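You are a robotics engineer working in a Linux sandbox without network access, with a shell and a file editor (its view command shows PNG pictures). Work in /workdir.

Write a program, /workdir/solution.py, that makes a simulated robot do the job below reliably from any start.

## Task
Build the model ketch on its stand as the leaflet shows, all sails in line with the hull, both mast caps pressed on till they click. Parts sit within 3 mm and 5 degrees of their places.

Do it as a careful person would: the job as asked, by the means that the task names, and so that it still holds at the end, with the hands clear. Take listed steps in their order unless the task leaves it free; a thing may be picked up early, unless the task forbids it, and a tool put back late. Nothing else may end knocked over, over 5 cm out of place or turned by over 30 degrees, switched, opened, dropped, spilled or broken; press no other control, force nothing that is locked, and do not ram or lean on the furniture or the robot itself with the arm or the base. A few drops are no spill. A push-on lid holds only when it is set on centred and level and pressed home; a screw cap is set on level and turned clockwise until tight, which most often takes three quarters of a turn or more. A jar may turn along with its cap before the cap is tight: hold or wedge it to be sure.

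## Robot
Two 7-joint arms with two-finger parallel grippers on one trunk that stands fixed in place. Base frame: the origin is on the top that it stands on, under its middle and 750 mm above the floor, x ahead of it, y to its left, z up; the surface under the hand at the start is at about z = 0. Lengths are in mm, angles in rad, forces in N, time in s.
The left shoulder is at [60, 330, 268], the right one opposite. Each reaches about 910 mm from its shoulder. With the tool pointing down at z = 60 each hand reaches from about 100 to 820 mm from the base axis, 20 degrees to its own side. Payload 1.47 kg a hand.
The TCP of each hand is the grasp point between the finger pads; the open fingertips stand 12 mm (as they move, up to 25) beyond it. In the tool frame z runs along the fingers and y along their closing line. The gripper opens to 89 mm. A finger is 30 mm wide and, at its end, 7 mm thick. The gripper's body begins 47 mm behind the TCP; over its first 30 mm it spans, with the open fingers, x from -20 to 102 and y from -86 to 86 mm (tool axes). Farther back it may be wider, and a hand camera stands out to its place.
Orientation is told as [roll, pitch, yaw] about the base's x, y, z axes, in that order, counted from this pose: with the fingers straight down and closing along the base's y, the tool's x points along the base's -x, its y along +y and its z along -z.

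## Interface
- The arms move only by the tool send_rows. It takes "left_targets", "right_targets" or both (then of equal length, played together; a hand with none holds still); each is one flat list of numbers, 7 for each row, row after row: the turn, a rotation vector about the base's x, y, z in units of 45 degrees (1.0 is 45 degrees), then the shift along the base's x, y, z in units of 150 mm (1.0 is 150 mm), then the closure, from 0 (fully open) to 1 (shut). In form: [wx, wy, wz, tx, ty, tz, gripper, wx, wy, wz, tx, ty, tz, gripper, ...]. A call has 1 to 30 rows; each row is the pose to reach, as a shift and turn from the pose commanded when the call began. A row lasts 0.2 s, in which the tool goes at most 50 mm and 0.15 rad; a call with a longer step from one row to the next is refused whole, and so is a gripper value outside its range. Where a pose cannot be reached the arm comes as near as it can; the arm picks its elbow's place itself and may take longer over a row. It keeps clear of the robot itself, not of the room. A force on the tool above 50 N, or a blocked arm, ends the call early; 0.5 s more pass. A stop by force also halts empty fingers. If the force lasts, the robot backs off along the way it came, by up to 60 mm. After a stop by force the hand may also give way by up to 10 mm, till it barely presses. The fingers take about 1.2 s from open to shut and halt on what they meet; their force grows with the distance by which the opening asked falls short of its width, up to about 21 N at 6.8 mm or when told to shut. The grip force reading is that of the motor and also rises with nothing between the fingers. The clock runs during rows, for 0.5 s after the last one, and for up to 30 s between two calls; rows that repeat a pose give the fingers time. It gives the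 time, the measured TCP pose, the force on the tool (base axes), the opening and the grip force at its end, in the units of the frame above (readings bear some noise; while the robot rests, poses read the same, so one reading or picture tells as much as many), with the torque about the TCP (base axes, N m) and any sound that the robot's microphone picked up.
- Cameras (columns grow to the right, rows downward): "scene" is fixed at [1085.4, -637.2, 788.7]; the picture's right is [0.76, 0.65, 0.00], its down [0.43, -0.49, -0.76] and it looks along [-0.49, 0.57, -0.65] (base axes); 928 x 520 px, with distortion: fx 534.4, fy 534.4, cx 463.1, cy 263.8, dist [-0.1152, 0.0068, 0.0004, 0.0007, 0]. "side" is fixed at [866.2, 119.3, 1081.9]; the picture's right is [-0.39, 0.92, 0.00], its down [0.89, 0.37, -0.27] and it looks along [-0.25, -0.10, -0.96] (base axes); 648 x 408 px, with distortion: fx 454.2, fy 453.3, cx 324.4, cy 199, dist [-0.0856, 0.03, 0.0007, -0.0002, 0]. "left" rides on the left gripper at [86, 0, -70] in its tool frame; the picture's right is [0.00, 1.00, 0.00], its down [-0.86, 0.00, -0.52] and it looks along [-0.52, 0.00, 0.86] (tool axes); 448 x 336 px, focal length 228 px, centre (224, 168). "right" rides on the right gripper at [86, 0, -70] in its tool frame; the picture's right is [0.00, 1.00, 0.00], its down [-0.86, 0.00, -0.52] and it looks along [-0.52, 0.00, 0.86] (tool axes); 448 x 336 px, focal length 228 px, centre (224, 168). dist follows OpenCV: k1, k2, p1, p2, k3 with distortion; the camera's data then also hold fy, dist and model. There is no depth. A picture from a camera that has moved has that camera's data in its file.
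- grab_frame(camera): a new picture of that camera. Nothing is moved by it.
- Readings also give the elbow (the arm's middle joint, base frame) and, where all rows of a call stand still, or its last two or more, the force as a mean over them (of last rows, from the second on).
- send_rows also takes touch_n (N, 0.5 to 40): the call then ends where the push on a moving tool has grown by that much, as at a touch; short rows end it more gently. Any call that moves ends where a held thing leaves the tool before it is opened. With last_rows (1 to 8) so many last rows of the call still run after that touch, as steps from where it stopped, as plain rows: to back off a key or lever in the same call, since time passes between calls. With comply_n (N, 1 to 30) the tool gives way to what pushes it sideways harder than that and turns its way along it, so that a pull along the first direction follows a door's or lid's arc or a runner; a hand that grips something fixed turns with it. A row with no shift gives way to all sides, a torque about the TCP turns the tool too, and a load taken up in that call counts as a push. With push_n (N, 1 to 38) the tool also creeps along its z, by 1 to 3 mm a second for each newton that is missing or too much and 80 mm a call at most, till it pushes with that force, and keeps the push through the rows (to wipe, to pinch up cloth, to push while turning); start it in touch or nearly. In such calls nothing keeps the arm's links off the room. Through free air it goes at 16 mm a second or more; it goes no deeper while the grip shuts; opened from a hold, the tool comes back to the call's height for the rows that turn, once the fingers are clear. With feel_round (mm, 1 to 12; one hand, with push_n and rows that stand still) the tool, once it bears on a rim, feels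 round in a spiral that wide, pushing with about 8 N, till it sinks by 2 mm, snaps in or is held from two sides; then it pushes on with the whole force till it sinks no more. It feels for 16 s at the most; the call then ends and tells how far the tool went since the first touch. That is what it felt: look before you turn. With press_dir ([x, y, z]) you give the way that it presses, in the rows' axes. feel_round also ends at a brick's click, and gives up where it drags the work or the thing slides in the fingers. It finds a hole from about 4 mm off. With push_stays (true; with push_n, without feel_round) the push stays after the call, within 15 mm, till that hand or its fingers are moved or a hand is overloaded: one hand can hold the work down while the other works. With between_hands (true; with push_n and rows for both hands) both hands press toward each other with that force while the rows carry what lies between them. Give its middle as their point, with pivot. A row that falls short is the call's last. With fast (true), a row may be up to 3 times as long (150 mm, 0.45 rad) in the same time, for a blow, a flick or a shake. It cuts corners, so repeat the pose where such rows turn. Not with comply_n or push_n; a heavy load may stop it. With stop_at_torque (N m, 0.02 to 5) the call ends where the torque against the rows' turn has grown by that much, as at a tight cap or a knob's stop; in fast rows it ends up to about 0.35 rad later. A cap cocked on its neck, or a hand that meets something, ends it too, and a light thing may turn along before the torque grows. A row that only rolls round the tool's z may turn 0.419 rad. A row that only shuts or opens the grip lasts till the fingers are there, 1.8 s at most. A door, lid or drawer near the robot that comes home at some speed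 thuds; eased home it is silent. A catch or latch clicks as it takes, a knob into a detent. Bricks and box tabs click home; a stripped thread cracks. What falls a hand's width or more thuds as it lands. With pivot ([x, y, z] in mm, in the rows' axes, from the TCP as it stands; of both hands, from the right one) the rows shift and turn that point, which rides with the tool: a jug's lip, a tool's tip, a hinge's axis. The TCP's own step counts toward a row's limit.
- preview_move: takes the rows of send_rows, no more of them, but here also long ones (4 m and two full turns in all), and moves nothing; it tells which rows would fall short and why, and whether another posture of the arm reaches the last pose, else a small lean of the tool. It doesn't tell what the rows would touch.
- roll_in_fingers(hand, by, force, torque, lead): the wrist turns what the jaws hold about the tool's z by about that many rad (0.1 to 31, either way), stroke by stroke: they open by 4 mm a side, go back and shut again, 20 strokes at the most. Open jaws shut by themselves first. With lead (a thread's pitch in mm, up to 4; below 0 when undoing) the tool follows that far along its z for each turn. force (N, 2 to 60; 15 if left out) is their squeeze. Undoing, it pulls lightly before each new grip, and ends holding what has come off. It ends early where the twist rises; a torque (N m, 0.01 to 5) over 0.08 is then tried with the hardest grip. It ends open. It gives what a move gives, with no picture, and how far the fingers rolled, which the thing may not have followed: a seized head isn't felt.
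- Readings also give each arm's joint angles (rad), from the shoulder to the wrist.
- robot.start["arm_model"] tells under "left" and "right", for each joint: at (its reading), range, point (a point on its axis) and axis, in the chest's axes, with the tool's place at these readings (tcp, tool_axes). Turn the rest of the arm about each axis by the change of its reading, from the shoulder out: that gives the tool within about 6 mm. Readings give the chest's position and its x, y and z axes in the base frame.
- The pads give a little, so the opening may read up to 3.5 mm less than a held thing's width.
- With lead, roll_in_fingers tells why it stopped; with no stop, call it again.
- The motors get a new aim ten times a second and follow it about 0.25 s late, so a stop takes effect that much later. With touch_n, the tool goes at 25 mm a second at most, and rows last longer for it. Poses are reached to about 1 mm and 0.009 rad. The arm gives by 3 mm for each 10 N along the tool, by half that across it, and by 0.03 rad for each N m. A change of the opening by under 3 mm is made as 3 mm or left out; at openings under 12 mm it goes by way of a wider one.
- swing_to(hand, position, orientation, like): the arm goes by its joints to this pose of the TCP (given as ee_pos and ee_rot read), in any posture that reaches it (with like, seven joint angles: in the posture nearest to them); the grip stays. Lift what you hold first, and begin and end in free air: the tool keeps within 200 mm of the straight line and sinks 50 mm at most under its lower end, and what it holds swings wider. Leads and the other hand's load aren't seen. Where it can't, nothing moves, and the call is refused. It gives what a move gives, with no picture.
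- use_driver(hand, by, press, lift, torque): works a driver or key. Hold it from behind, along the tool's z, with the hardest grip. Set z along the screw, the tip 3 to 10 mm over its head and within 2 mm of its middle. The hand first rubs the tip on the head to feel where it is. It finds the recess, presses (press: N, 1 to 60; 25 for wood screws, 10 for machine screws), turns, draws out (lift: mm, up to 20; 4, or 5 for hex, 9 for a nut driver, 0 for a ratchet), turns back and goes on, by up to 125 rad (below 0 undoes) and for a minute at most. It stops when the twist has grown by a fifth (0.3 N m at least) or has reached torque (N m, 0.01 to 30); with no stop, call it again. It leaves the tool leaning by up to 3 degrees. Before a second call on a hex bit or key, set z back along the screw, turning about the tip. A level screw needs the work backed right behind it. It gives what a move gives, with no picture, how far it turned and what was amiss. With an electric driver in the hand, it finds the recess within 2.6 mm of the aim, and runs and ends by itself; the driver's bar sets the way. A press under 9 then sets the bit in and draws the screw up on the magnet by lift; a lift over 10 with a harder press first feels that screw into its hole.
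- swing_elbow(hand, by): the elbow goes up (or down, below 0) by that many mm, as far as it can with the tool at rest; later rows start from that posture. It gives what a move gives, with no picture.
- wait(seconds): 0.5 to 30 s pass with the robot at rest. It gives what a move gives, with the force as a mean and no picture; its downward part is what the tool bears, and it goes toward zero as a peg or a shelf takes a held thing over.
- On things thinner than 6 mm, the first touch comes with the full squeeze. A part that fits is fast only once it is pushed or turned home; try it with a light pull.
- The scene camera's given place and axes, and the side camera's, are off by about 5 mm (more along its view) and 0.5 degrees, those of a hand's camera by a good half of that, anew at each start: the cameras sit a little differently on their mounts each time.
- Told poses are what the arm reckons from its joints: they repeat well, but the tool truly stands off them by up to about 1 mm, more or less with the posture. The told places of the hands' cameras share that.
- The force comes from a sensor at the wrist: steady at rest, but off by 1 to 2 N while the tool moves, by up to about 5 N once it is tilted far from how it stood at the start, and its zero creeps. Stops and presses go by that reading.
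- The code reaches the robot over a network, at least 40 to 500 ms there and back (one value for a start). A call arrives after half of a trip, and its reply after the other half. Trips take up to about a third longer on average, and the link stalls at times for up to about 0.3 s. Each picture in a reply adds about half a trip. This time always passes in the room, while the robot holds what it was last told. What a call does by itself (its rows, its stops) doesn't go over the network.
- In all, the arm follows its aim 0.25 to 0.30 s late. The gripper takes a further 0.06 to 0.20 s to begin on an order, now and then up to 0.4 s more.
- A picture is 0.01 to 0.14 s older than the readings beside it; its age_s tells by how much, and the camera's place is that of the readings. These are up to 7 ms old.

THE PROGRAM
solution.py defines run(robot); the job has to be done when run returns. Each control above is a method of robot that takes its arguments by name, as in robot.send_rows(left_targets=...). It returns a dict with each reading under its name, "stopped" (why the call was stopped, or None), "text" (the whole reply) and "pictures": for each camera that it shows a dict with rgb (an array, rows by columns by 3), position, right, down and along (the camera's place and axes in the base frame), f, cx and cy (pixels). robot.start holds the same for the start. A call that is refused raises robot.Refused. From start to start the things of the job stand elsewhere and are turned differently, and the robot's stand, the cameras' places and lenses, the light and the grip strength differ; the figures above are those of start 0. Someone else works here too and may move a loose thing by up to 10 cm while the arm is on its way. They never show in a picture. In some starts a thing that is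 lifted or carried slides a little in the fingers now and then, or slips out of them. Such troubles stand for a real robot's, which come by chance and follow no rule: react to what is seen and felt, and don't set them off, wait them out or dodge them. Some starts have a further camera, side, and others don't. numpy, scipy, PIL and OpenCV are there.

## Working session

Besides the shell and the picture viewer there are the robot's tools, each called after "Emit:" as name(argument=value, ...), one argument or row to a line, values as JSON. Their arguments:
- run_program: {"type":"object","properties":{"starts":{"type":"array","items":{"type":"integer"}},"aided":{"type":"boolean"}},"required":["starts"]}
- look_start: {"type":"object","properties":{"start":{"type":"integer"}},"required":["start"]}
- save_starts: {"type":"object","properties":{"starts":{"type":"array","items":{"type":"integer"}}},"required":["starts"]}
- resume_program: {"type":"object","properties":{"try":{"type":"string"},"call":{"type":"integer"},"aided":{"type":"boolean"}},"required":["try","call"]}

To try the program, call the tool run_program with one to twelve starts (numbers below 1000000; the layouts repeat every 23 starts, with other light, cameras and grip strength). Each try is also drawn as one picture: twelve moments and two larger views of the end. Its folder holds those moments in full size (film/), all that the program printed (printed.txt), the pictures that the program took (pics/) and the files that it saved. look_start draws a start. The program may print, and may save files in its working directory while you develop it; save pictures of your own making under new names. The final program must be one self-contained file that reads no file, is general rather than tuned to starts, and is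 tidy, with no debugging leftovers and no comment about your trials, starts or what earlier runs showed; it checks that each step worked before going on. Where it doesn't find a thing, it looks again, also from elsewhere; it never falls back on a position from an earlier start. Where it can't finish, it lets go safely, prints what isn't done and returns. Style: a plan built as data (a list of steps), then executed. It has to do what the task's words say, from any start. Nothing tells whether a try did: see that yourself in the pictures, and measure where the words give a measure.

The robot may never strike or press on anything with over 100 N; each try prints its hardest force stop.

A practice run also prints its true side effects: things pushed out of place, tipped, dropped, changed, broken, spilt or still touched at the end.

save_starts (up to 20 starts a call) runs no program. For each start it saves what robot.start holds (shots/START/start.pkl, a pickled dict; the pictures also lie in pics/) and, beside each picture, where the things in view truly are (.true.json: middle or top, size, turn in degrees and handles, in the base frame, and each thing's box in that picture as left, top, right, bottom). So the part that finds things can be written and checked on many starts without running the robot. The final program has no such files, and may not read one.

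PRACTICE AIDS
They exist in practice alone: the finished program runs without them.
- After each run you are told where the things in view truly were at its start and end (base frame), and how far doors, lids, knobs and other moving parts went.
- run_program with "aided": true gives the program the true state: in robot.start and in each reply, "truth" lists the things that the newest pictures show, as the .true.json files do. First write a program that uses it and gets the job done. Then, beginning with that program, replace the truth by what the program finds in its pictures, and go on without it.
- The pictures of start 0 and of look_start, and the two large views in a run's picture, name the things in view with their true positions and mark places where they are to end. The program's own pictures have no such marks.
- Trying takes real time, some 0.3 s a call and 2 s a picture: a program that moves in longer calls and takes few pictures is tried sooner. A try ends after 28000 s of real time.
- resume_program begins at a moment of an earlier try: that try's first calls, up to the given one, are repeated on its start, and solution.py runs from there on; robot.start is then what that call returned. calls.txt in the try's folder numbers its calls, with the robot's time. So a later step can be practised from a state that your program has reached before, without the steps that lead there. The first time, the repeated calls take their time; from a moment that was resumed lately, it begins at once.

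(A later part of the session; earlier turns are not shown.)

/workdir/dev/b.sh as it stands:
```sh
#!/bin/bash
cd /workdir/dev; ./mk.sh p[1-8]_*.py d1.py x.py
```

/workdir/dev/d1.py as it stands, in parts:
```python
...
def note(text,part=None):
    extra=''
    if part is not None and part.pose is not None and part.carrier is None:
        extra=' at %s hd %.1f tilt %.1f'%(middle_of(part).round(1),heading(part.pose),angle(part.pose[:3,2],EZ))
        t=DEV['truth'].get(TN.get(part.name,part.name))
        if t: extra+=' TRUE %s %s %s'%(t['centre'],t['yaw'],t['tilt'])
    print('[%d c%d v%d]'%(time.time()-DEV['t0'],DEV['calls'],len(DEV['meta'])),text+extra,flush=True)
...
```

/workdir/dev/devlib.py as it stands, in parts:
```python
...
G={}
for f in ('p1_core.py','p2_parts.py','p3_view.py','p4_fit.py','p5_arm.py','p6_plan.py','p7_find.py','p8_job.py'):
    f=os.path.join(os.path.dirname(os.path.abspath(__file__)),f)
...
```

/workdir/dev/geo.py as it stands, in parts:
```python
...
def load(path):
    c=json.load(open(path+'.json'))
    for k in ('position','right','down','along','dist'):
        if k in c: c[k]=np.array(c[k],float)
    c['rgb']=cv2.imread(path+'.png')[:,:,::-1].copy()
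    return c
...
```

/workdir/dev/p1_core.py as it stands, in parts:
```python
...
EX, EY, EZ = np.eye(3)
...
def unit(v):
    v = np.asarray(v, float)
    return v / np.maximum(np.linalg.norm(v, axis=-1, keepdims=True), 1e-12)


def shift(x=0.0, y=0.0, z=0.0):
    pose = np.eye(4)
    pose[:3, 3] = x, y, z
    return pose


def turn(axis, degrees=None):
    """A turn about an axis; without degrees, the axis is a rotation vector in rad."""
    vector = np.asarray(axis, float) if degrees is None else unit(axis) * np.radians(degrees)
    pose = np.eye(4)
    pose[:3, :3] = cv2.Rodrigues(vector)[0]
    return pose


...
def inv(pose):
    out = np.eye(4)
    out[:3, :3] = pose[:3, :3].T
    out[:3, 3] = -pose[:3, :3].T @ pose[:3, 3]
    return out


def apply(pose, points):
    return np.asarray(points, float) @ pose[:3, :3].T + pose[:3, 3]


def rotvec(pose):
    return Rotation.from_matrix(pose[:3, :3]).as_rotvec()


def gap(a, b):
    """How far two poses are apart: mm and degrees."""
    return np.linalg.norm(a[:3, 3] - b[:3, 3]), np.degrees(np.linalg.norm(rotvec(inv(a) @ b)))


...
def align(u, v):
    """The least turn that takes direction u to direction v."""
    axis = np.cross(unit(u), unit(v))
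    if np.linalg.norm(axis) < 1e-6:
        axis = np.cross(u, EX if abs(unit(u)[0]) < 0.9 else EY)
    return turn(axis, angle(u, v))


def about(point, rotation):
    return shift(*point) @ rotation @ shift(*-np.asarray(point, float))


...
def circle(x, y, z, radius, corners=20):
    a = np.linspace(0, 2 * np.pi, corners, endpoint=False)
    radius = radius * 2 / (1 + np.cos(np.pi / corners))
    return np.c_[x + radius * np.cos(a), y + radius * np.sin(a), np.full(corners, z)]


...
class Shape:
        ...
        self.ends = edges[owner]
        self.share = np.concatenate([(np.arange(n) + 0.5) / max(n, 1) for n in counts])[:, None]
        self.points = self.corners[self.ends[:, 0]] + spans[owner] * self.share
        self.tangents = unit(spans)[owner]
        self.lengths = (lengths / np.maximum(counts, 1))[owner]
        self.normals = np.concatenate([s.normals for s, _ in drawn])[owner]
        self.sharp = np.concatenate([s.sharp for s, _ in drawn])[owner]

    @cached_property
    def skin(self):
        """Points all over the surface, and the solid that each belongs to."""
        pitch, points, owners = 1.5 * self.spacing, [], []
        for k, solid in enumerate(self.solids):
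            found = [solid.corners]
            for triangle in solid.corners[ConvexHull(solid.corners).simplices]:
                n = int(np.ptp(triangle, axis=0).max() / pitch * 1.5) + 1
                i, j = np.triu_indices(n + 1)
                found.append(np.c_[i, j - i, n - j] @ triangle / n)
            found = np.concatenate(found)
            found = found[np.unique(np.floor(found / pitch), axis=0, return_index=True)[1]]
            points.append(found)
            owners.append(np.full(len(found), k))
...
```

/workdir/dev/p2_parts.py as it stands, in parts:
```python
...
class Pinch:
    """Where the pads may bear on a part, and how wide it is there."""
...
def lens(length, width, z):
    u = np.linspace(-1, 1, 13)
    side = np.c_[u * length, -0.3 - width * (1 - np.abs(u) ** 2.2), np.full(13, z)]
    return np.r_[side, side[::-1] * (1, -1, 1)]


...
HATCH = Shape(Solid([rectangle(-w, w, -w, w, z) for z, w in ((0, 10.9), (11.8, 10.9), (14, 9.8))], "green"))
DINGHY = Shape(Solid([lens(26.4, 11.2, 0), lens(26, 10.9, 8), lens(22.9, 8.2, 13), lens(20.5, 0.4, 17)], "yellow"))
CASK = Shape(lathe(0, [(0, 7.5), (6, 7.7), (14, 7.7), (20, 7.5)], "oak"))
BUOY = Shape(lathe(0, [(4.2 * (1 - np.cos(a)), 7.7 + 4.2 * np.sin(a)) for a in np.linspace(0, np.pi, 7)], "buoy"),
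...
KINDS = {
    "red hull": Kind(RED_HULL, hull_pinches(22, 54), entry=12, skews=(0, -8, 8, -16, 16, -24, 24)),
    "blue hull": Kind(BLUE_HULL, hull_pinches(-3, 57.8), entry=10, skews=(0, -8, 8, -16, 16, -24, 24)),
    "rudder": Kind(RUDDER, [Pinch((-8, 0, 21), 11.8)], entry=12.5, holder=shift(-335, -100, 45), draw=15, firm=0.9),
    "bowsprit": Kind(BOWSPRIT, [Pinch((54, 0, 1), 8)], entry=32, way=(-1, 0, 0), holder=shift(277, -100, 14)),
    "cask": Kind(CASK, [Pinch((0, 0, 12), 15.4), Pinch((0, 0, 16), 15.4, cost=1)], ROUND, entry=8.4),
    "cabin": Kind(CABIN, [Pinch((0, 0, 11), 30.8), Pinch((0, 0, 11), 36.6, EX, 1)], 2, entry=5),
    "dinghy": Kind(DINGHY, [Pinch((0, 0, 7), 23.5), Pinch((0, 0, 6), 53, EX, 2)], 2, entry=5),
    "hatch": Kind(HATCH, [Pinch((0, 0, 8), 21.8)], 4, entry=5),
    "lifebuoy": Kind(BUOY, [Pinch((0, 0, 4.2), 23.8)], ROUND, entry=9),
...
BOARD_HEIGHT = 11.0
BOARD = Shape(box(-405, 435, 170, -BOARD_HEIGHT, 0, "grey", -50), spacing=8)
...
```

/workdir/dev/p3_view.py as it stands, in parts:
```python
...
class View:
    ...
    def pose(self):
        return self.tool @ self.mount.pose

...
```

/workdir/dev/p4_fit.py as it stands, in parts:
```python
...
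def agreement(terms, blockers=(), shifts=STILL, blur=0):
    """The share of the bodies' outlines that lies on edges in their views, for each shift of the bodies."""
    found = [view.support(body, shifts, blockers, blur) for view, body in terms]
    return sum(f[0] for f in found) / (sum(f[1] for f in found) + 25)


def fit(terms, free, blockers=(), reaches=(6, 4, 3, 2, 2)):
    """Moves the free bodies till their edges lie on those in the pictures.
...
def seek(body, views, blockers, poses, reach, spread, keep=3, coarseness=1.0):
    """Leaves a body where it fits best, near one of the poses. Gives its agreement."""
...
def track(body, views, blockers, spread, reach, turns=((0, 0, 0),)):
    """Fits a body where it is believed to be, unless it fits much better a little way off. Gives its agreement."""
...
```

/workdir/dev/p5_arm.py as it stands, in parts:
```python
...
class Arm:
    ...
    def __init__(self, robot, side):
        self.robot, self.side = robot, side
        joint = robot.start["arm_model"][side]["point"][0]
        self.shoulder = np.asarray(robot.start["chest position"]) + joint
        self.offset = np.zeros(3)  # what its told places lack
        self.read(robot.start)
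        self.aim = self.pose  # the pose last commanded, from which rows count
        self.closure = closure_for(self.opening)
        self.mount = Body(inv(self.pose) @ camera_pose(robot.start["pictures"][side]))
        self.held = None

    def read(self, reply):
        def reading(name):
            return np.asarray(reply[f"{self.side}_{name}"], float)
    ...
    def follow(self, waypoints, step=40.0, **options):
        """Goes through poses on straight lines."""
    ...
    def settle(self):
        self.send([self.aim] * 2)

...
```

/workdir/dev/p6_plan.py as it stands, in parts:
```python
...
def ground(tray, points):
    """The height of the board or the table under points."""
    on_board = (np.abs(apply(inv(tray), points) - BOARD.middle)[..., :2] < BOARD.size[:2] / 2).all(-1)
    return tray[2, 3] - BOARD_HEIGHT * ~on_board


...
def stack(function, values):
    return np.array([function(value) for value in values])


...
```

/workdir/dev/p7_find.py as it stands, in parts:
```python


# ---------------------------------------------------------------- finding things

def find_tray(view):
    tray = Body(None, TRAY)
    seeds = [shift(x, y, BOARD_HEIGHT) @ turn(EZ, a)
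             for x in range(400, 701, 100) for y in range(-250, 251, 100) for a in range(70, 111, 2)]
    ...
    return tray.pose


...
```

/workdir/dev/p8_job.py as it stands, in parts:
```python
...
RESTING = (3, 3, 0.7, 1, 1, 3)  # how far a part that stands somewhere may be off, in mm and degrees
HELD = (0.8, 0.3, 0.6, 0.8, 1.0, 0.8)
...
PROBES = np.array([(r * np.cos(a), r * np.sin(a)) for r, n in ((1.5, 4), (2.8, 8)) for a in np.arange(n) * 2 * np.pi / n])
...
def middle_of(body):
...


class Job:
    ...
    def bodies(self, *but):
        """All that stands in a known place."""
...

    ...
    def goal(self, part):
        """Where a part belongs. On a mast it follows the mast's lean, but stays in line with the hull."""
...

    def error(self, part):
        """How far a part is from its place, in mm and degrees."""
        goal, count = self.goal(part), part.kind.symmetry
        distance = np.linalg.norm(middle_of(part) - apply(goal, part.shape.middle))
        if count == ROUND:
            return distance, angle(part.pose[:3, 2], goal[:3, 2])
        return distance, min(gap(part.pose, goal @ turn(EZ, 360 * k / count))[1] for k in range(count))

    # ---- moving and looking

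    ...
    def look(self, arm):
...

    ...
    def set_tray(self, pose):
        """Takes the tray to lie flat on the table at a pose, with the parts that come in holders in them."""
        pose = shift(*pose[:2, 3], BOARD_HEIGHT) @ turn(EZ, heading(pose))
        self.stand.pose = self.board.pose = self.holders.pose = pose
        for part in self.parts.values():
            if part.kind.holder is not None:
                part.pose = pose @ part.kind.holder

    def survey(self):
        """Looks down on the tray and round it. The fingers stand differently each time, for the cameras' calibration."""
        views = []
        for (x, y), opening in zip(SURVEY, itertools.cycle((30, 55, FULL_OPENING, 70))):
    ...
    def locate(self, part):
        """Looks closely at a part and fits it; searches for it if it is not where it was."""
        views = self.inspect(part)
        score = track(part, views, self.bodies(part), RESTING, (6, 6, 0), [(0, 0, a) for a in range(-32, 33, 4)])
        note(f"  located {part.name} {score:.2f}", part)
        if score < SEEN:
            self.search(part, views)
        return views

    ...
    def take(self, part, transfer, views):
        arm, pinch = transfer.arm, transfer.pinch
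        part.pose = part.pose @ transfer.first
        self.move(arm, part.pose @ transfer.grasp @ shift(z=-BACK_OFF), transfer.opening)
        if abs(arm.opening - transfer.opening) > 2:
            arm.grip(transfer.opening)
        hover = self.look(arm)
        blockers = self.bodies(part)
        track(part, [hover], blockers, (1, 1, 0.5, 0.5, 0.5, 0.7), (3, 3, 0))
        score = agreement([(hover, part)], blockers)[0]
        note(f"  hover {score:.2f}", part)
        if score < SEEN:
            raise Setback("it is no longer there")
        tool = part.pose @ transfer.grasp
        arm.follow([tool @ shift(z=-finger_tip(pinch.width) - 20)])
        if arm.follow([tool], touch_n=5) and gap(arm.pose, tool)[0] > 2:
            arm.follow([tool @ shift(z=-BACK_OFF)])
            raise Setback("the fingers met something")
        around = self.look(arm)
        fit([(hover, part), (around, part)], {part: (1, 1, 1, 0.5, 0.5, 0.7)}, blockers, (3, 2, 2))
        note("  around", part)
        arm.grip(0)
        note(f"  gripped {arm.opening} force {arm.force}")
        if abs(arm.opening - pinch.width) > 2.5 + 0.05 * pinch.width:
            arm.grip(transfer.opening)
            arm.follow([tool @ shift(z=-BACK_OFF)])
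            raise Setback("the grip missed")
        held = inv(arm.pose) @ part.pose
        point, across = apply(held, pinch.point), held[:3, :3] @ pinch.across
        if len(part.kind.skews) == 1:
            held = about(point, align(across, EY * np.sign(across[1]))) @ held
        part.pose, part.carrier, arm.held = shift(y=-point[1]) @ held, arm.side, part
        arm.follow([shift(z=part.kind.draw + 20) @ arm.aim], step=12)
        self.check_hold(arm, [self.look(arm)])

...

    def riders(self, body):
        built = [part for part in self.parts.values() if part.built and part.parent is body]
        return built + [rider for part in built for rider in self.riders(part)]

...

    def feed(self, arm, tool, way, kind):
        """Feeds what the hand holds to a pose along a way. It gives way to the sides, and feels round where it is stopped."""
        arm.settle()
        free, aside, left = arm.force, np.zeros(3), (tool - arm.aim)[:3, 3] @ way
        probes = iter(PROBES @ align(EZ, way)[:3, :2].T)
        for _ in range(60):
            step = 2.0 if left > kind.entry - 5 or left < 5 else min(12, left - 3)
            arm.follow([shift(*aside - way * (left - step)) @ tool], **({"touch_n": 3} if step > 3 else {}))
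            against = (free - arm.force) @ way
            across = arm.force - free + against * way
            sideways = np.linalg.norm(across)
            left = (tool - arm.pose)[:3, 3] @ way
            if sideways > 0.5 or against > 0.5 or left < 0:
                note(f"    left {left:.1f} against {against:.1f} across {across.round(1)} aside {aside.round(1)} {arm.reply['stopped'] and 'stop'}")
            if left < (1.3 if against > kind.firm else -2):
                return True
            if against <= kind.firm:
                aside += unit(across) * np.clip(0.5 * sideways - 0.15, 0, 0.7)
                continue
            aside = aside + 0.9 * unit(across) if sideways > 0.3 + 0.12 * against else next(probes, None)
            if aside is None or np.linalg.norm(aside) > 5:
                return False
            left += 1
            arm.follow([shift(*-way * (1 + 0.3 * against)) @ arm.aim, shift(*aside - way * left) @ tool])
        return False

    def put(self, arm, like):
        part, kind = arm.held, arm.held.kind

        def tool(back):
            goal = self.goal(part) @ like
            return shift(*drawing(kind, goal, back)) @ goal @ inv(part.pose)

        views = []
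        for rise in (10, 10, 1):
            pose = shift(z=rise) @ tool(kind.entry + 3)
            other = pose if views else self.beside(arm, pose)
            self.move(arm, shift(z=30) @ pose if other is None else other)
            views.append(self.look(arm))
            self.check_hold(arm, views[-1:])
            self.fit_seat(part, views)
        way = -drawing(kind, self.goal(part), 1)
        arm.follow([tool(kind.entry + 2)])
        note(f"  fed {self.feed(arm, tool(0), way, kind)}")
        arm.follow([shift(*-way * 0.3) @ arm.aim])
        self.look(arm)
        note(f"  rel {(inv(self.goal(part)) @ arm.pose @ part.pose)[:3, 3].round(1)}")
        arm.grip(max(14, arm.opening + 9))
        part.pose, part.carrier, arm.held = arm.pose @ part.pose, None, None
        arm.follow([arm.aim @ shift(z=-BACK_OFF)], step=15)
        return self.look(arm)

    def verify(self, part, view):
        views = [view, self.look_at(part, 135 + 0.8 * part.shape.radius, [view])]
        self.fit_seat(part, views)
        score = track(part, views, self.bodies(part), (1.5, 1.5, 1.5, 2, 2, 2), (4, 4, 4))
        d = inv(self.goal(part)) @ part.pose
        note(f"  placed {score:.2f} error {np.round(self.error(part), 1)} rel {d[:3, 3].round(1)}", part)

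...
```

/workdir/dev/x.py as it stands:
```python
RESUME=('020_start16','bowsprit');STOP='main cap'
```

```bash
cd /workdir/dev && python - <<'EOF'
import re
p=open('p2_parts.py').read()
p=p.replace('np.abs(u) ** 2.2), np.full(13','np.abs(u) ** 2.28), np.full(13')
p=p.replace('[lens(26.4, 11.2, 0), lens(26, 10.9, 8), lens(22.9, 8.2, 13), lens(20.5, 0.4, 17)]','[lens(26.8, 11.3, 0), lens(26.3, 11.4, 7.8), lens(23.7, 8.25, 13.5), lens(20.5, 0.4, 17.3)]')
p=p.replace('[(0, 7.5), (6, 7.7), (14, 7.7), (20, 7.5)]','[(0, 7.8), (6, 8), (14, 8), (19.9, 7.15)]')
p=p.replace('Pinch((0, 0, 12), 15.4), Pinch((0, 0, 16), 15.4, cost=1)','Pinch((0, 0, 12), 16.1), Pinch((0, 0, 16), 16.1, cost=1)')
p=p.replace('Pinch((0, 0, 7), 23.5)','Pinch((0, 0, 7), 23.8)').replace('Pinch((0, 0, 8), 21.8)','Pinch((0, 0, 8), 22.1)')
open('p2_parts.py','w').write(p)
EOF
cat ../runs/022_start16/printed.txt | cut -c1-190 | tail -60; ls ../runs
```

```text
[346 c643 v41]     left 2.3 against 2.9 across [0.4 0.2 0. ] aside [-1.  -0.8 -0. ] None
[348 c645 v41]     left 2.6 against 2.8 across [-1.7 -2.2 -0. ] aside [1.4 0.6 0. ] None
[351 c647 v41]     left 2.6 against 3.0 across [-1.6 -1.1 -0. ] aside [ 0.8 -0.1  0. ] None
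[353 c649 v41]     left 2.2 against 0.8 across [ 0.8 -2.2  0. ] aside [ 0.1 -0.6 -0. ] None
[354 c650 v41]     left 2.1 against 5.1 across [-1.6  0.3 -0. ] aside [ 0.3 -1.3  0. ] None
[357 c652 v41]     left 2.2 against 3.2 across [0. 1. 0.] aside [-0.5 -1.1 -0. ] None
[359 c654 v41]     left 2.3 against 2.7 across [ 0.3 -1.3  0. ] aside [-0.5 -0.2 -0. ] None
[361 c656 v41]     left 2.3 against 3.3 across [-0.6  0.8 -0. ] aside [-0.3 -1.1 -0. ] None
[363 c658 v41]     left 2.3 against 2.6 across [ 0.7 -1.1  0. ] aside [-0.9 -0.4 -0. ] None
[365 c660 v41]     left 2.3 against 2.7 across [0.1 0.6 0. ] aside [-0.4 -1.1 -0. ] None
[367 c662 v41]     left 2.3 against 3.0 across [-0.8  1.7 -0. ] aside [ 0.6 -1.4  0. ] None
[369 c664 v41]     left 2.2 against 3.1 across [-0.6  1.3 -0. ] aside [ 0.2 -0.6  0. ] None
[371 c666 v41]     left 2.2 against 3.2 across [-0.7 -0.8 -0. ] aside [-0.2  0.2 -0. ] None
[373 c668 v41]     left 2.3 against 2.9 across [ 0.7 -1.1  0. ] aside [-0.8 -0.4 -0. ] None
[376 c670 v41]     left 2.3 against 3.3 across [-0.2  1.   0. ] aside [-0.3 -1.2 -0. ] None
[378 c672 v41]     left 2.4 against 2.7 across [-0.2 -1.2 -0. ] aside [-0.5 -0.3 -0. ] None
[380 c674 v41]     left 2.4 against 3.0 across [-0.7  0.7 -0. ] aside [-0.6 -1.2 -0. ] None
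[383 c676 v41]     left 2.4 against 2.7 across [ 0.5 -0.7  0. ] aside [-1.2 -0.6 -0. ] None
[385 c678 v41]     left 2.4 against 3.0 across [0.1 1.  0. ] aside [-0.7 -1.3 -0. ] None
[387 c680 v41]     left 2.2 against 2.2 across [0.3 0.3 0. ] aside [-0.6 -0.4 -0. ] None
[388 c681 v41]     left 2.2 against 3.8 across [0.3 0.7 0. ] aside [-0.6 -0.3 -0. ] None
[390 c683 v41]     left 2.2 against 2.4 across [ 0.7 -1.8  0. ] aside [-0.2  0.5 -0. ] None
[392 c684 v41]     left 2.2 against 6.4 across [-2.1  1.  -0. ] aside [ 0.1 -0.2  0. ] None
[394 c686 v41]     left 2.2 against 4.2 across [ 0.2 -1.3 -0. ] aside [-0.8  0.2 -0. ] None
[396 c688 v41]     left 2.2 against 4.7 across [-0.6 -0.1 -0. ] aside [-0.6 -0.7 -0. ] None
[398 c690 v41]     left 2.2 against 4.6 across [ 1.  -0.4  0. ] aside [-2.6 -1.1 -0. ] None
[401 c692 v41]     left 2.2 against 5.4 across [0.3 0.7 0. ] aside [-1.7 -1.4 -0. ] None
[403 c694 v41]     left 2.6 against 3.7 across [ 2.3 -2.8  0. ] aside [-2.6  1.1 -0. ] None
[405 c696 v41]     left 2.7 against 3.9 across [ 1.2 -2.9  0. ] aside [-2.   0.4 -0. ] None
[408 c698 v41]     left 2.5 against 3.8 across [ 1.8 -1.8  0. ] aside [-1.7 -0.5 -0. ] None
[410 c700 v41]     left 2.2 against 3.7 across [-0.1 -0.7 -0. ] aside [-1.  -1.1 -0. ] None
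[413 c702 v41]     left 2.7 against 2.8 across [ 0.7 -8.2 -0. ] aside [-1.1  2.6 -0. ] None
[415 c704 v41]     left 2.8 against 5.0 across [ 0.2 -6.7 -0. ] aside [-1.   1.7 -0. ] None
[418 c706 v41]     left 2.6 against 5.3 across [-0.7 -4.9 -0. ] aside [-1.   0.8 -0. ] None
[420 c708 v41]     left 2.2 against 4.4 across [-0.2 -1.  -0. ] aside [-1.1 -0.1 -0. ] None
[422 c710 v41]     left 1.8 against 5.1 across [-0.6  4.1  0. ] aside [-1.3 -1.  -0. ] None
[425 c712 v41]     left 2.3 against 5.1 across [-0.5  5.4  0. ] aside [-1.4 -0.1 -0. ] None
[428 c714 v41]     left 2.3 against 3.8 across [0.5 4.  0. ] aside [-1.5  0.8 -0. ] None
[430 c716 v41]     left 2.1 against 2.6 across [ 0.4 -0.1  0. ] aside [-1.4  1.7 -0. ] None
[433 c718 v41]     left 2.3 against 2.8 across [-1.8 -0.3 -0. ] aside [1.1 2.6 0. ] None
[435 c719 v41]   fed False
[437 c722 v42]   rel [ 2.  -0.5  2. ]
[443 c731 v44]   seat 0.60 moved [ 0.2  3.7 -0.3] [ 0.   0.7 -0.4]
[443 c731 v44]   placed 0.59 error [0.2 1. ] rel [-0.1 -0.2 -0.1] at [500.1 -47.   95.5] hd 91.3 tilt 0.5 TRUE [500.0, -46.0, 95.0] 90.0 0
[444 c732 v44] == cabin
[455 c749 v46]   located cabin 0.24 at [ 516.  -489.3   20.2] hd -37.5 tilt 0.9 TRUE [516.0, -489.0, 20.0] -36.0 15
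[455 c749 v46]   SEARCH by truth
[462 c760 v48]   plan right cost 6.2 tilt 9 grasp [-7.6  0.  30.8] z [ 0.13  0.   -0.99] x [-0.99  0.   -0.13] open 39.8
[466 c766 v49]   hover 0.19 at [ 515.5 -488.5   20.1] hd 143.8 tilt 1.5 TRUE [516.0, -489.0, 20.0] -36.0 15
Traceback (most recent call last):
  File "solution.py", line 1497, in run
    job.build(step)
    ~~~~~~~~~^^^^^^
  File "solution.py", line 1394, in build
    self.take(part, transfer, views)
    ~~~~~~~~~^^^^^^^^^^^^^^^^^^^^^^^
  File "solution.py", line 1269, in take
    raise Setback("it is no longer there")
<run_path>.Setback: it is no longer there

003_start0
004_start0
005_start1
006_start7
007_start7
009_start0
010_start2
010_start3
010_start4
011_start20
012_start20
013_start20
014_start20
015_start20
016_start20
017_start20
018_start20
019_start20
020_start16
021_start16
022_start16
```

```bash
cd /workdir/dev && python - <<'EOF'
p=open('p7_find.py').read()
p+='''

@cache
def rests_of(kind):
    """The directions in a part's frame that may point down when it lies on a flat top."""
    faces = ConvexHull(kind.shape.corners).equations
    normals, heights = faces[:, :3], -(faces[:, :3] @ kind.shape.centroid + faces[:, 3])
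    likes = stack(lambda k: turn(EZ, 360 * k / kind.symmetry)[:3, :3], range(kind.symmetry))
    found = []
    for k in np.argsort(heights):
        lowest = heights[k] < heights[normals @ normals[k] > 0.93].min() + 1e-6
        if lowest and all((likes @ normals[k] @ other).max() < 0.9 for other in found):
            found.append(normals[k])
    return found


def levelled(kind, pose):
    """The pose nearest to a given one in which a part can lie on a flat top."""
    downs = [pose[:3, :3] @ turn(EZ, 360 * k / kind.symmetry)[:3, :3] @ rest for rest in rests_of(kind) for k in range(kind.symmetry)]
    return about(apply(pose, kind.shape.middle), align(min(downs, key=lambda down: down[2]), -EZ)) @ pose


def lowered(shape, pose, level):
    return shift(z=level - apply(pose, shape.corners)[:, 2].min()) @ pose


def leaning(tray, shape, pose):
    """The poses in which a thing that lies level near the board's edge might lean on that edge instead."""
    middle = apply(pose, shape.middle)
    local = apply(inv(tray), middle) - BOARD.middle
    beyond = np.abs(local[:2]) - BOARD.size[:2] / 2
    out = tray[:3, beyond.argmax()] * np.sign(local[beyond.argmax()])
    if not -8 < beyond.max() < ((middle - apply(pose, shape.corners)) @ out).max() + 6:
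        return []
    return [lowered(shape, about(middle, turn(np.cross(EZ, out), a)) @ pose, tray[2, 3] - BOARD_HEIGHT) for a in range(0, 50, 7)]


def recognise(part, views, blockers, tray, poses, reach):
    """Fits a loose part where it lies best, about one of the level poses. Gives its agreement."""
    flat = [lowered(part.shape, pose, ground(tray, apply(pose, part.shape.middle))) for pose in poses]
    tilted = [other for pose in poses for other in leaning(tray, part.shape, pose)]
    found = [(seek(part, views, blockers, flat, (reach, reach, 0), (3, 3, 0.5, 0.7, 0.7, 4)), part.pose)]
    if tilted:
        found.append((seek(part, views, blockers, tilted, (reach, reach, 0), (3, 3, 1, 4, 4, 4)) - 0.03, part.pose))
    score, part.pose = max(found, key=first)
    return score


def spun(part, pose, degrees):
    return [about(apply(pose, part.shape.middle), turn(EZ, a)) @ pose for a in degrees]
'''
open('p7_find.py','w').write(p)

p=open('p1_core.py').read()
p=p.replace('''    @cached_property
    def skin(self):''','''    @cached_property
    def centroid(self):
        return np.average([s.corners.mean(0) for s in self.solids], 0, [ConvexHull(s.corners).volume for s in self.solids])

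    @cached_property
    def skin(self):''')
open('p1_core.py','w').write(p)

p=open('p5_arm.py').read()
p=p.replace('''        self.held = None

''','''        self.held = None
        self.hold = None  # the held part's pose and a view of it, as last made sure of

''',1)
open('p5_arm.py','w').write(p)

p=open('p8_job.py').read()
p=p.replace('''        score = track(part, views, self.bodies(part), RESTING, (6, 6, 0), [(0, 0, a) for a in range(-32, 33, 4)])
''','''        if part.kind.holder is not None:
            score = track(part, views, self.bodies(part), RESTING, (6, 6, 0), [(0, 0, a) for a in range(-32, 33, 4)])
        else:
            poses = spun(part, levelled(part.kind, part.pose), range(-30, 31, 6))
            score = recognise(part, views, self.bodies(part), self.board.pose, poses, 6)
''')
p=p.replace("{part: (1, 1, 1, 0.5, 0.5, 0.7)}, blockers, (3, 2, 2))","{part: (0.7, 0.7, 0.2, 0.4, 0.4, 0.7)}, blockers, (3, 2, 2))")
p=p.replace("track(part, [hover], blockers, (1, 1, 0.5, 0.5, 0.5, 0.7), (3, 3, 0))","track(part, [hover], blockers, (1, 1, 0.2, 0.4, 0.4, 0.7), (3, 3, 0))")
a=p.index("        arm.follow([shift(z=part.kind.draw + 20) @ arm.aim], step=12)");b=p.index("    def riders(")
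p=p[:a]+'''        arm.hold = part.pose, self.look(arm)
        arm.follow([shift(z=part.kind.draw + 20) @ arm.aim], step=12)
        self.check_hold(arm)

    def check_hold(self, arm):
        """Looks whether the part has slid in the fingers, and fits it there."""
        part, (part.pose, earlier), view, blockers = arm.held, arm.hold, self.look(arm), self.bodies()
        before = part.pose

        def scores():
            return np.array([agreement([(v, part)], blockers)[0] for v in (view, earlier)])

        fit([(view, part)], {part: HELD}, blockers, (3, 2, 2))
        near, unmoved = part.pose, scores()
        poses = [turn(EY, a) @ before for a in (-16, -8, -4, 0, 4, 8, 16)]
        seek(part, [view], blockers, poses, (8, 0, 8), (2, 0.3, 2, 0.8, 3, 0.8), 2)
        gain = scores() - unmoved
        slid = gain[0] > 0.06 and gain[0] - gain[1] > 0.1
        if slid:
            arm.hold = part.pose, view
        else:
            part.pose = near
        d = part.pose @ inv(before)
        note(f"  held {unmoved.round(2)} gain {gain.round(2)} {'SLID' * int(slid)} opening {arm.opening} moved {(middle_of(part) - apply(before, part.shape.middle)).round(1)} {np.degrees(rotvec(d)).round(1)} force {arm.force}")
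        return view

'''+p[b:]
p=p.replace('''            views.append(self.look(arm))
            self.check_hold(arm, views[-1:])
''','''            views.append(self.check_hold(arm))
''')
a=p.index("    def feed(");b=p.index("    def put(")
p=p[:a]+'''    def feed(self, arm, tool, way, kind):
        """Feeds what the hand holds to a pose along a way. It gives way to the sides, and feels round where it is stopped.

        Tells whether the part went into its seat.
        """
        arm.settle()
        free, aside, left = arm.force, np.zeros(3), (tool - arm.aim)[:3, 3] @ way
        probes, stops = iter(PROBES @ align(EZ, way)[:3, :2].T), []
        while left > -2 - 0.2 * kind.firm:
            step = 2.0 if left > kind.entry - 5 or left < 5 else min(12, left - 3)
            arm.follow([shift(*aside - way * (left - step)) @ tool], **({"touch_n": 3} if step > 3 else {}))
            against = (free - arm.force) @ way
            across = arm.force - free + against * way
            sideways = np.linalg.norm(across)
            left = (tool - arm.pose)[:3, 3] @ way
            if sideways > 0.5 or against > 0.5 or left < 0:
                note(f"    left {left:.1f} against {against:.1f} across {across.round(1)} aside {aside.round(1)} {arm.reply['stopped'] and 'stop'}")
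            if against <= kind.firm:
                aside += unit(across) * np.clip(0.5 * sideways - 0.15, 0, 0.7)
                continue
            stops.append(left)
            inside = left < max(kind.entry, *stops) - 2.5
            if left < 1.5 or inside and (sideways < 0.8 or len(stops) > 5):
                return True
            if len(stops) > 12 or np.linalg.norm(aside) > 5:
                return inside
            steered = sideways > 0.3 + 0.12 * against
            aside = aside + (0.4 if inside else 0.9) * unit(across) if steered else next(probes)
            left += 1
            arm.follow([shift(*-way * (1 + 0.3 * against)) @ arm.aim, shift(*aside - way * left) @ tool])
        return True

'''+p[b:]
p=p.replace('''        score = track(part, views, self.bodies(part), (1.5, 1.5, 1.5, 2, 2, 2), (4, 4, 4))
''','''        goal, count = self.goal(part), part.kind.symmetry
        like = min((goal @ turn(EZ, 360 * k / count) for k in range(count)), key=lambda pose: gap(pose, part.pose)[1])
        found = []
        for part.pose in (like, part.pose):
            found.append((track(part, views, self.bodies(part), (1, 1, 1, 1.5, 1.5, 2), (4, 4, 4)) - 0.02 * len(found), part.pose))
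        score, part.pose = max(found, key=first)
''')
open('p8_job.py','w').write(p)
EOF
python - <<'EOF'
import os;os.chdir('/workdir/dev');import sys;sys.path.insert(0,'.')
from devlib import *
for n,k in KINDS.items(): print(n,np.round(rests_of(k),2).tolist())
EOF
echo "RESUME=('022_start16','cabin');STOP='main cap'" > x.py; ./b.sh; python -c "
import pickle;print({k:v['calls'] for k,v in pickle.load(open('/workdir/runs/022_start16/states.pkl','rb')).items()})"; tail -3 ../runs/022_start16/calls.txt | cut -c1-150; sed -n 728,736p ../runs/022_start16/calls.txt | cut -c1-100
```

```text
red hull [[-0.0, 0.0, -1.0], [0.0, -0.72, -0.7], [0.0, 0.72, -0.7], [0.0, 0.38, 0.93], [-0.0, -0.38, 0.93], [-0.78, 0.0, -0.62], [0.86, 0.0, -0.51]]
blue hull [[0.0, 0.0, -1.0], [0.0, -1.0, -0.1], [0.0, 1.0, -0.1], [0.0, 0.75, 0.66], [-0.0, -0.75, 0.66], [0.0, 0.0, 1.0], [0.67, -0.0, 0.74], [-0.86, 0.0, -0.52], [0.92, 0.0, -0.4], [-0.88, -0.0, 0.48]]
rudder [[0.0, 1.0, -0.07], [-0.0, -1.0, -0.07], [-0.98, 0.0, 0.18], [0.56, -0.74, -0.38], [0.56, 0.74, -0.38], [-0.0, -0.0, 1.0], [1.0, 0.0, -0.0], [-0.0, 0.0, -1.0]]
bowsprit [[-0.0, 1.0, -0.0], [0.0, -0.0, -1.0], [-0.0, -1.0, -0.0], [-0.0, 0.0, 1.0], [-0.54, -0.84, -0.0], [-0.54, 0.0, -0.84], [-0.54, 0.84, -0.0], [-0.54, -0.0, 0.84], [-1.0, -0.0, -0.0], [1.0, 0.0, -0.0]]
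cask [[0.45, -0.89, 0.0], [-0.0, -0.0, 1.0], [0.0, 0.0, -1.0]]
cabin [[-0.0, -0.0, -1.0], [-0.0, 1.0, -0.0], [0.0, -0.58, 0.82], [0.5, -0.0, 0.87], [-0.0, 0.0, 1.0], [-1.0, 0.0, -0.0]]
dinghy [[0.0, -0.44, 0.9], [-0.0, -0.0, -1.0], [0.04, 1.0, -0.01], [-0.76, -0.0, 0.64]]
hatch [[0.0, 0.0, 1.0], [-0.0, -0.0, -1.0], [0.0, -1.0, 0.0], [0.89, -0.0, 0.45]]
lifebuoy [[0.0, -0.0, -1.0], [-0.0, 0.0, 1.0], [0.5, 0.5, 0.7], [-0.5, -0.5, -0.7], [0.95, -0.15, 0.26], [-0.15, -0.95, -0.26]]
short mast [[0.99, -0.16, 0.0], [0.79, -0.4, -0.47], [-0.87, -0.14, 0.47], [0.0, 0.0, -1.0], [-0.0, -0.0, 1.0]]
long mast [[-0.71, -0.71, 0.0], [0.87, -0.14, -0.47], [0.62, 0.62, 0.47], [0.0, 0.0, -1.0], [-0.0, -0.0, 1.0]]
small sail [[-0.06, 1.0, 0.0], [-0.06, -1.0, 0.0], [0.14, -0.87, 0.47], [0.14, 0.87, 0.47], [-0.13, 0.84, -0.53], [-0.13, -0.84, -0.53], [-0.16, -0.32, -0.93], [-0.16, 0.32, -0.93], [-0.96, 0.0, 0.28]]
large sail [[-0.04, 1.0, 0.0], [-0.04, -1.0, 0.0], [0.14, -0.88, 0.45], [0.14, 0.88, 0.45], [-0.11, 0.7, -0.7], [-0.11, -0.7, -0.7], [0.29, -0.57, 0.77], [0.29, 0.57, 0.77], [-0.12, -0.24, -0.96], [-0.12, 0.24, -0.96], [-0.95, 0.0, 0.31]]
topsail [[-0.06, 1.0, -0.0], [-0.06, -1.0, 0.0], [-0.35, -0.7, -0.63], [-0.35, 0.7, -0.63], [-0.25, -0.5, 0.83], [-0.25, 0.5, 0.83], [-0.0, -0.0, -1.0]]
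foresail [[0.01, 1.0, 0.01], [0.01, -1.0, 0.01], [0.69, 0.0, 0.72], [-1.0, 0.0, 0.0], [-0.59, -0.0, -0.81], [0.18, -0.0, -0.98]]
cap [[0.0, -0.0, 1.0], [-0.08, 0.49, 0.87], [-0.82, 0.42, 0.39], [0.0, 0.0, -1.0]]
{'bowsprit': 270, 'cask': 337, 'hatch': 500, 'dinghy': 559, 'cabin': 732}
764 977.0 s send_rows
765 978.1 s send_rows
766 978.3 s grab_frame
728 923.7 s send_rows
729 924.8 s send_rows
730 926.0 s send_rows
731 926.2 s grab_frame
732 927.8 s wait
733 930.1 s send_rows
734 932.5 s send_rows
735 935.6 s send_rows
736 936.7 s send_rows
```

```bash
cd /workdir/dev && python - <<'EOF'
p=open('p7_find.py').read()
a=p.index("    faces = ConvexHull(kind.shape.corners)");b=p.index("def levelled")
p=p[:a]+'''    corners = kind.shape.corners - kind.shape.centroid
    faces = ConvexHull(corners).equations
    likes = stack(lambda k: turn(EZ, 360 * k / kind.symmetry)[:3, :3], range(kind.symmetry))
    rocked = unit(circle(0, 0, 7, 1, 12))
    found = []
    for *down, depth in faces[np.argsort(-faces[:, 3])]:
        steady = (apply(align(EZ, down), rocked) @ corners.T).max(1).min() > -depth
        if steady and all((likes @ down @ other).max() < 0.9 for other in found):
            found.append(np.array(down))
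    return found


'''+p[b:]
open('p7_find.py','w').write(p)
p=open('p1_core.py').read()
p=p.replace('''        return np.average([s.corners.mean(0) for s in self.solids], 0, [ConvexHull(s.corners).volume for s in self.solids])
''','''        cones = [(s.corners[ConvexHull(s.corners).simplices], s.middle) for s in self.solids]
        return np.average(np.concatenate([(bases.sum(1) + tip) / 4 for bases, tip in cones]), 0,
                          np.concatenate([np.abs(np.linalg.det(bases - tip)) for bases, tip in cones]))
''')
open('p1_core.py','w').write(p)
EOF
python - <<'EOF'
import os;os.chdir('/workdir/dev');import sys;sys.path.insert(0,'.')
from devlib import *
for n,k in KINDS.items(): print(n,k.shape.centroid.round(1),np.round(rests_of(k),2).tolist())
EOF
./b.sh
```

```text
red hull [-3.4 -0.  14.8] [[-0.0, 0.0, -1.0], [-0.0, -0.72, -0.69], [-0.0, 0.72, -0.69], [0.0, 0.38, 0.93], [-0.0, -0.38, 0.93]]
blue hull [-3.1  0.  -9.4] [[0.0, 0.0, -1.0], [-0.01, 0.99, -0.1], [-0.01, -0.99, -0.1], [0.0, 0.75, 0.66], [-0.0, -0.75, 0.66], [0.0, 0.0, 1.0]]
rudder [-12.9  -0.    3.5] [[0.0, 1.0, -0.07], [-0.0, -1.0, -0.07], [-0.98, 0.0, 0.18], [-0.0, -0.0, 1.0], [0.82, 0.09, -0.56]]
bowsprit [40.1  0.   0. ] [[-0.0, 1.0, -0.0], [0.0, -0.0, -1.0], [-0.0, -1.0, -0.0], [-0.0, 0.0, 1.0]]
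cask [ 0.  -0.   9.8] [[0.71, -0.71, 0.0], [0.0, 0.0, -1.0], [-0.0, -0.0, 1.0]]
cabin [-0.  -0.   9.9] [[-0.0, -0.0, -1.0], [-0.0, 1.0, -0.0], [0.0, -0.58, 0.82], [0.5, -0.0, 0.87], [-0.0, 0.0, 1.0], [-1.0, 0.0, -0.0]]
dinghy [-0.   0.   7.2] [[-0.0, -0.0, -1.0], [0.0, -0.44, 0.9], [-0.03, 0.87, 0.48], [0.04, 1.0, -0.01]]
hatch [-0.   0.   6.9] [[-0.0, -0.0, -1.0], [0.0, 0.0, 1.0], [0.0, -1.0, 0.0]]
lifebuoy [ 0.  -0.   4.2] [[0.0, -0.0, -1.0], [-0.0, 0.0, 1.0]]
short mast [ 0.  0. 60.] [[0.99, -0.16, 0.0]]
long mast [-0.  0. 98.] [[-0.89, -0.45, -0.0]]
small sail [-24.1  -0.   46.4] [[-0.06, 1.0, 0.0], [-0.06, -1.0, 0.0], [0.99, -0.16, 0.0], [-0.16, 0.08, -0.98]]
large sail [-43.9  -0.   57.3] [[-0.04, 1.0, 0.0], [-0.04, -1.0, 0.0], [-0.12, -0.06, -0.99]]
topsail [-14.3   0.   33.3] [[-0.06, 1.0, -0.0], [-0.06, -1.0, 0.0], [0.99, -0.16, 0.0], [-0.46, -0.23, -0.86], [-0.46, 0.23, -0.86]]
foresail [ 6.6  0.  61.1] [[0.01, -1.0, 0.01], [0.01, 1.0, 0.01]]
cap [-0.  -0.   8.3] [[-0.45, -0.89, 0.0], [0.0, 0.0, -1.0], [0.0, -0.0, 1.0]]
```

Emit:
resume_program(
  try="022_start16",
  call=732,
  aided=true,
)

```text
start 16: the program ran to its end; ended at 1976 s after 862 calls; force stops 0; side effects: none; picture: runs/023_start16/film.png
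truly, at the start (base frame, mm): red lower hull middle [675.0, -280.0, 28.0], turned 90.0 degrees; blue upper hull middle [707.0, 187.0, 34.0], turned -88.0 degrees; rudder middle [600.0, -402.0, 49.0], turned 90.0 degrees; bowsprit middle [600.0, 259.0, 25.0], turned -90.0 degrees; deck cabin middle [516.0, -489.0, 20.0], turned -37.0 degrees; lifebuoy middle [612.0, -191.0, 15.0], turned -163.0 degrees; water cask middle [549.0, 111.0, 21.0], turned 111.0 degrees; dinghy middle [610.0, 73.0, 19.0], turned -114.0 degrees; fore hatch middle [657.0, -60.0, 18.0], turned -164.0 degrees; long mast middle [525.0, 345.0, 109.0], turned 90.0 degrees; short mast middle [525.0, -445.0, 71.0], turned 90.0 degrees; large sail middle [410.0, -346.0, 75.0], turned 90.0 degrees; topsail middle [410.0, 306.0, 42.0], turned 90.0 degrees; small sail middle [495.0, -349.0, 63.0], turned 90.0 degrees; foresail middle [490.0, 238.0, 84.0], turned 90.0 degrees; mast cap middle [626.0, 399.0, 7.0], turned -87.0 degrees
truly, at the end (base frame, mm): red lower hull middle [500.0, -56.0, 58.0], turned 91.0 degrees; blue upper hull middle [500.0, -56.0, 88.0], turned 91.0 degrees; rudder middle [502.0, -207.0, 78.0], turned 91.0 degrees; bowsprit middle [498.0, 106.0, 91.0], turned -159.0 degrees; deck cabin middle [501.0, -124.0, 101.0], turned 91.0 degrees; lifebuoy middle [502.0, -124.0, 111.0], turned -28.0 degrees; water cask middle [500.0, -91.0, 97.0], turned 23.0 degrees; dinghy middle [500.0, -48.0, 95.0], turned 91.0 degrees; fore hatch middle [499.0, 14.0, 94.0], turned -179.0 degrees; long mast middle [500.0, -14.0, 185.0], turned 92.0 degrees; short mast middle [501.0, -158.0, 147.0], turned 90.0 degrees; large sail middle [514.0, -73.0, 174.0], turned 104.0 degrees; topsail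 middle [385.0, 312.0, 13.0], turned 156.0 degrees; small sail middle [496.0, -196.0, 162.0], turned 81.0 degrees; foresail middle [498.0, 75.0, 160.0], turned 91.0 degrees; mast cap middle [626.0, 399.0, 7.0], turned -87.0 degrees
[1029 c1519 v81]     left 37.6 against 1.8 across [ 0.3 -0.1 -0. ] aside [1.1 3.  0.1] stop
[1031 c1520 v81]     left 37.7 against 1.3 across [ 0.  -0.2 -0. ] aside [1.1 3.  0.1] stop
[1032 c1521 v81]     left 37.6 against 2.6 across [ 0.2 -0.   0. ] aside [1.1 3.  0.1] stop
[1032 c1521 v81]   fed True
[1035 c1524 v82]   rel [ 0.2  0.5 37.7]
[1041 c1532 v84]   seat 0.58 moved [ 0.6 -0.1 -0. ] [0.1 0.3 0. ]
[1041 c1532 v84]   placed 0.18 error [1.1 0.8] rel [-1.  -0.5  0.2] at [499.8 -55.  235.5] hd 89.9 tilt 1.8 TRUE [385.0, 312.0, 13.0] 156.0 93
[1041 c1533 v84] == foresail
[1047 c1542 v86]   located foresail 0.64 at [490.  238.6  84.9] hd 89.8 tilt 2.3 TRUE [490.0, 239.0, 84.0] 90.0 3
[1047 c1542 v86]   plan left cost 0.0 tilt 2 grasp [ -5.    0.  108.5] z [ 0.  0. -1.] x [1. 0. 0.] open 21
[1049 c1546 v87]   hover 0.73 at [490.  238.7  84.9] hd 89.8 tilt 2.4 TRUE [490.0, 239.0, 84.0] 90.0 3
[1051 c1550 v88]   around at [489.9 239.   84.9] hd 89.6 tilt 2.4 TRUE [490.0, 239.0, 84.0] 90.0 3
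[1052 c1551 v88]   gripped 2.7 force [0.4 0.1 0.2]
[1056 c1556 v90]   held [0.68 0.72] gain [-0.   -0.02]  opening 2.7 moved [ 0.1  0.  -0.1] [0.1 0.1 0.1] force [-0.1  0.4  0.1]
[1061 c1561 v91]   held [0.67 0.72] gain [-0.01 -0.03]  opening 2.7 moved [ 0.2  0.  -0.1] [-0.  0.  0.] force [0.3 0.1 0.2]
[1061 c1561 v91]   seat 0.58 moved [-0.  -0.   0.9] [ 0.3  0.1 -0.1]
[1062 c1564 v92]   held [0.57 0.7 ] gain [ 0.02 -0.1 ]  opening 2.7 moved [ 0.  0. -0.] [ 0.1 -0.4  0.1] force [0.1 0.  0.2]
[1063 c1564 v92]   seat 0.59 moved [0.  0.3 0.7] [ 0.3  0.  -0. ]
[1064 c1567 v93]   held [0.61 0.72] gain [-0.01 -0.01]  opening 2.7 moved [ 0.1  0.1 -0.1] [-0.  -0.1 -0. ] force [0.1 0.  0.1]
[1065 c1567 v93]   seat 0.60 moved [-0.1  0.1  0.3] [ 0.2 -0.   0. ]
[1070 c1574 v93]     left 3.4 against 1.2 across [-0.1  0.2  0. ] aside [0. 0. 0.] stop
[1071 c1575 v93]     left 3.5 against 3.8 across [-0.3  2.1  0. ] aside [0. 0. 0.] None
[1074 c1577 v93]     left 3.3 against 2.2 across [-0.5  0.2  0. ] aside [-0.   0.4  0. ] None
[1075 c1578 v93]     left 3.3 against 4.5 across [-1.1  1.1  0. ] aside [-0.2  0.5  0. ] None
[1077 c1580 v93]     left 3.3 against 3.5 across [-0.8  0.3  0. ] aside [-0.5  0.7  0. ] None
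[1077 c1580 v93]   fed True
[1080 c1583 v94]   rel [-0.   0.1  3.2]
[1086 c1594 v96]   seat 0.48 moved [-0.3  0.6 -0.2] [0.1 0.  0.4]
[1086 c1594 v96]   placed 0.40 error [1.1 0.7] rel [-0.7 -0.1 -0.7] at [498.9  71.8 165. ] hd 91.1 tilt 0.9 TRUE [498.0, 75.0, 160.0] 91.0 3
```

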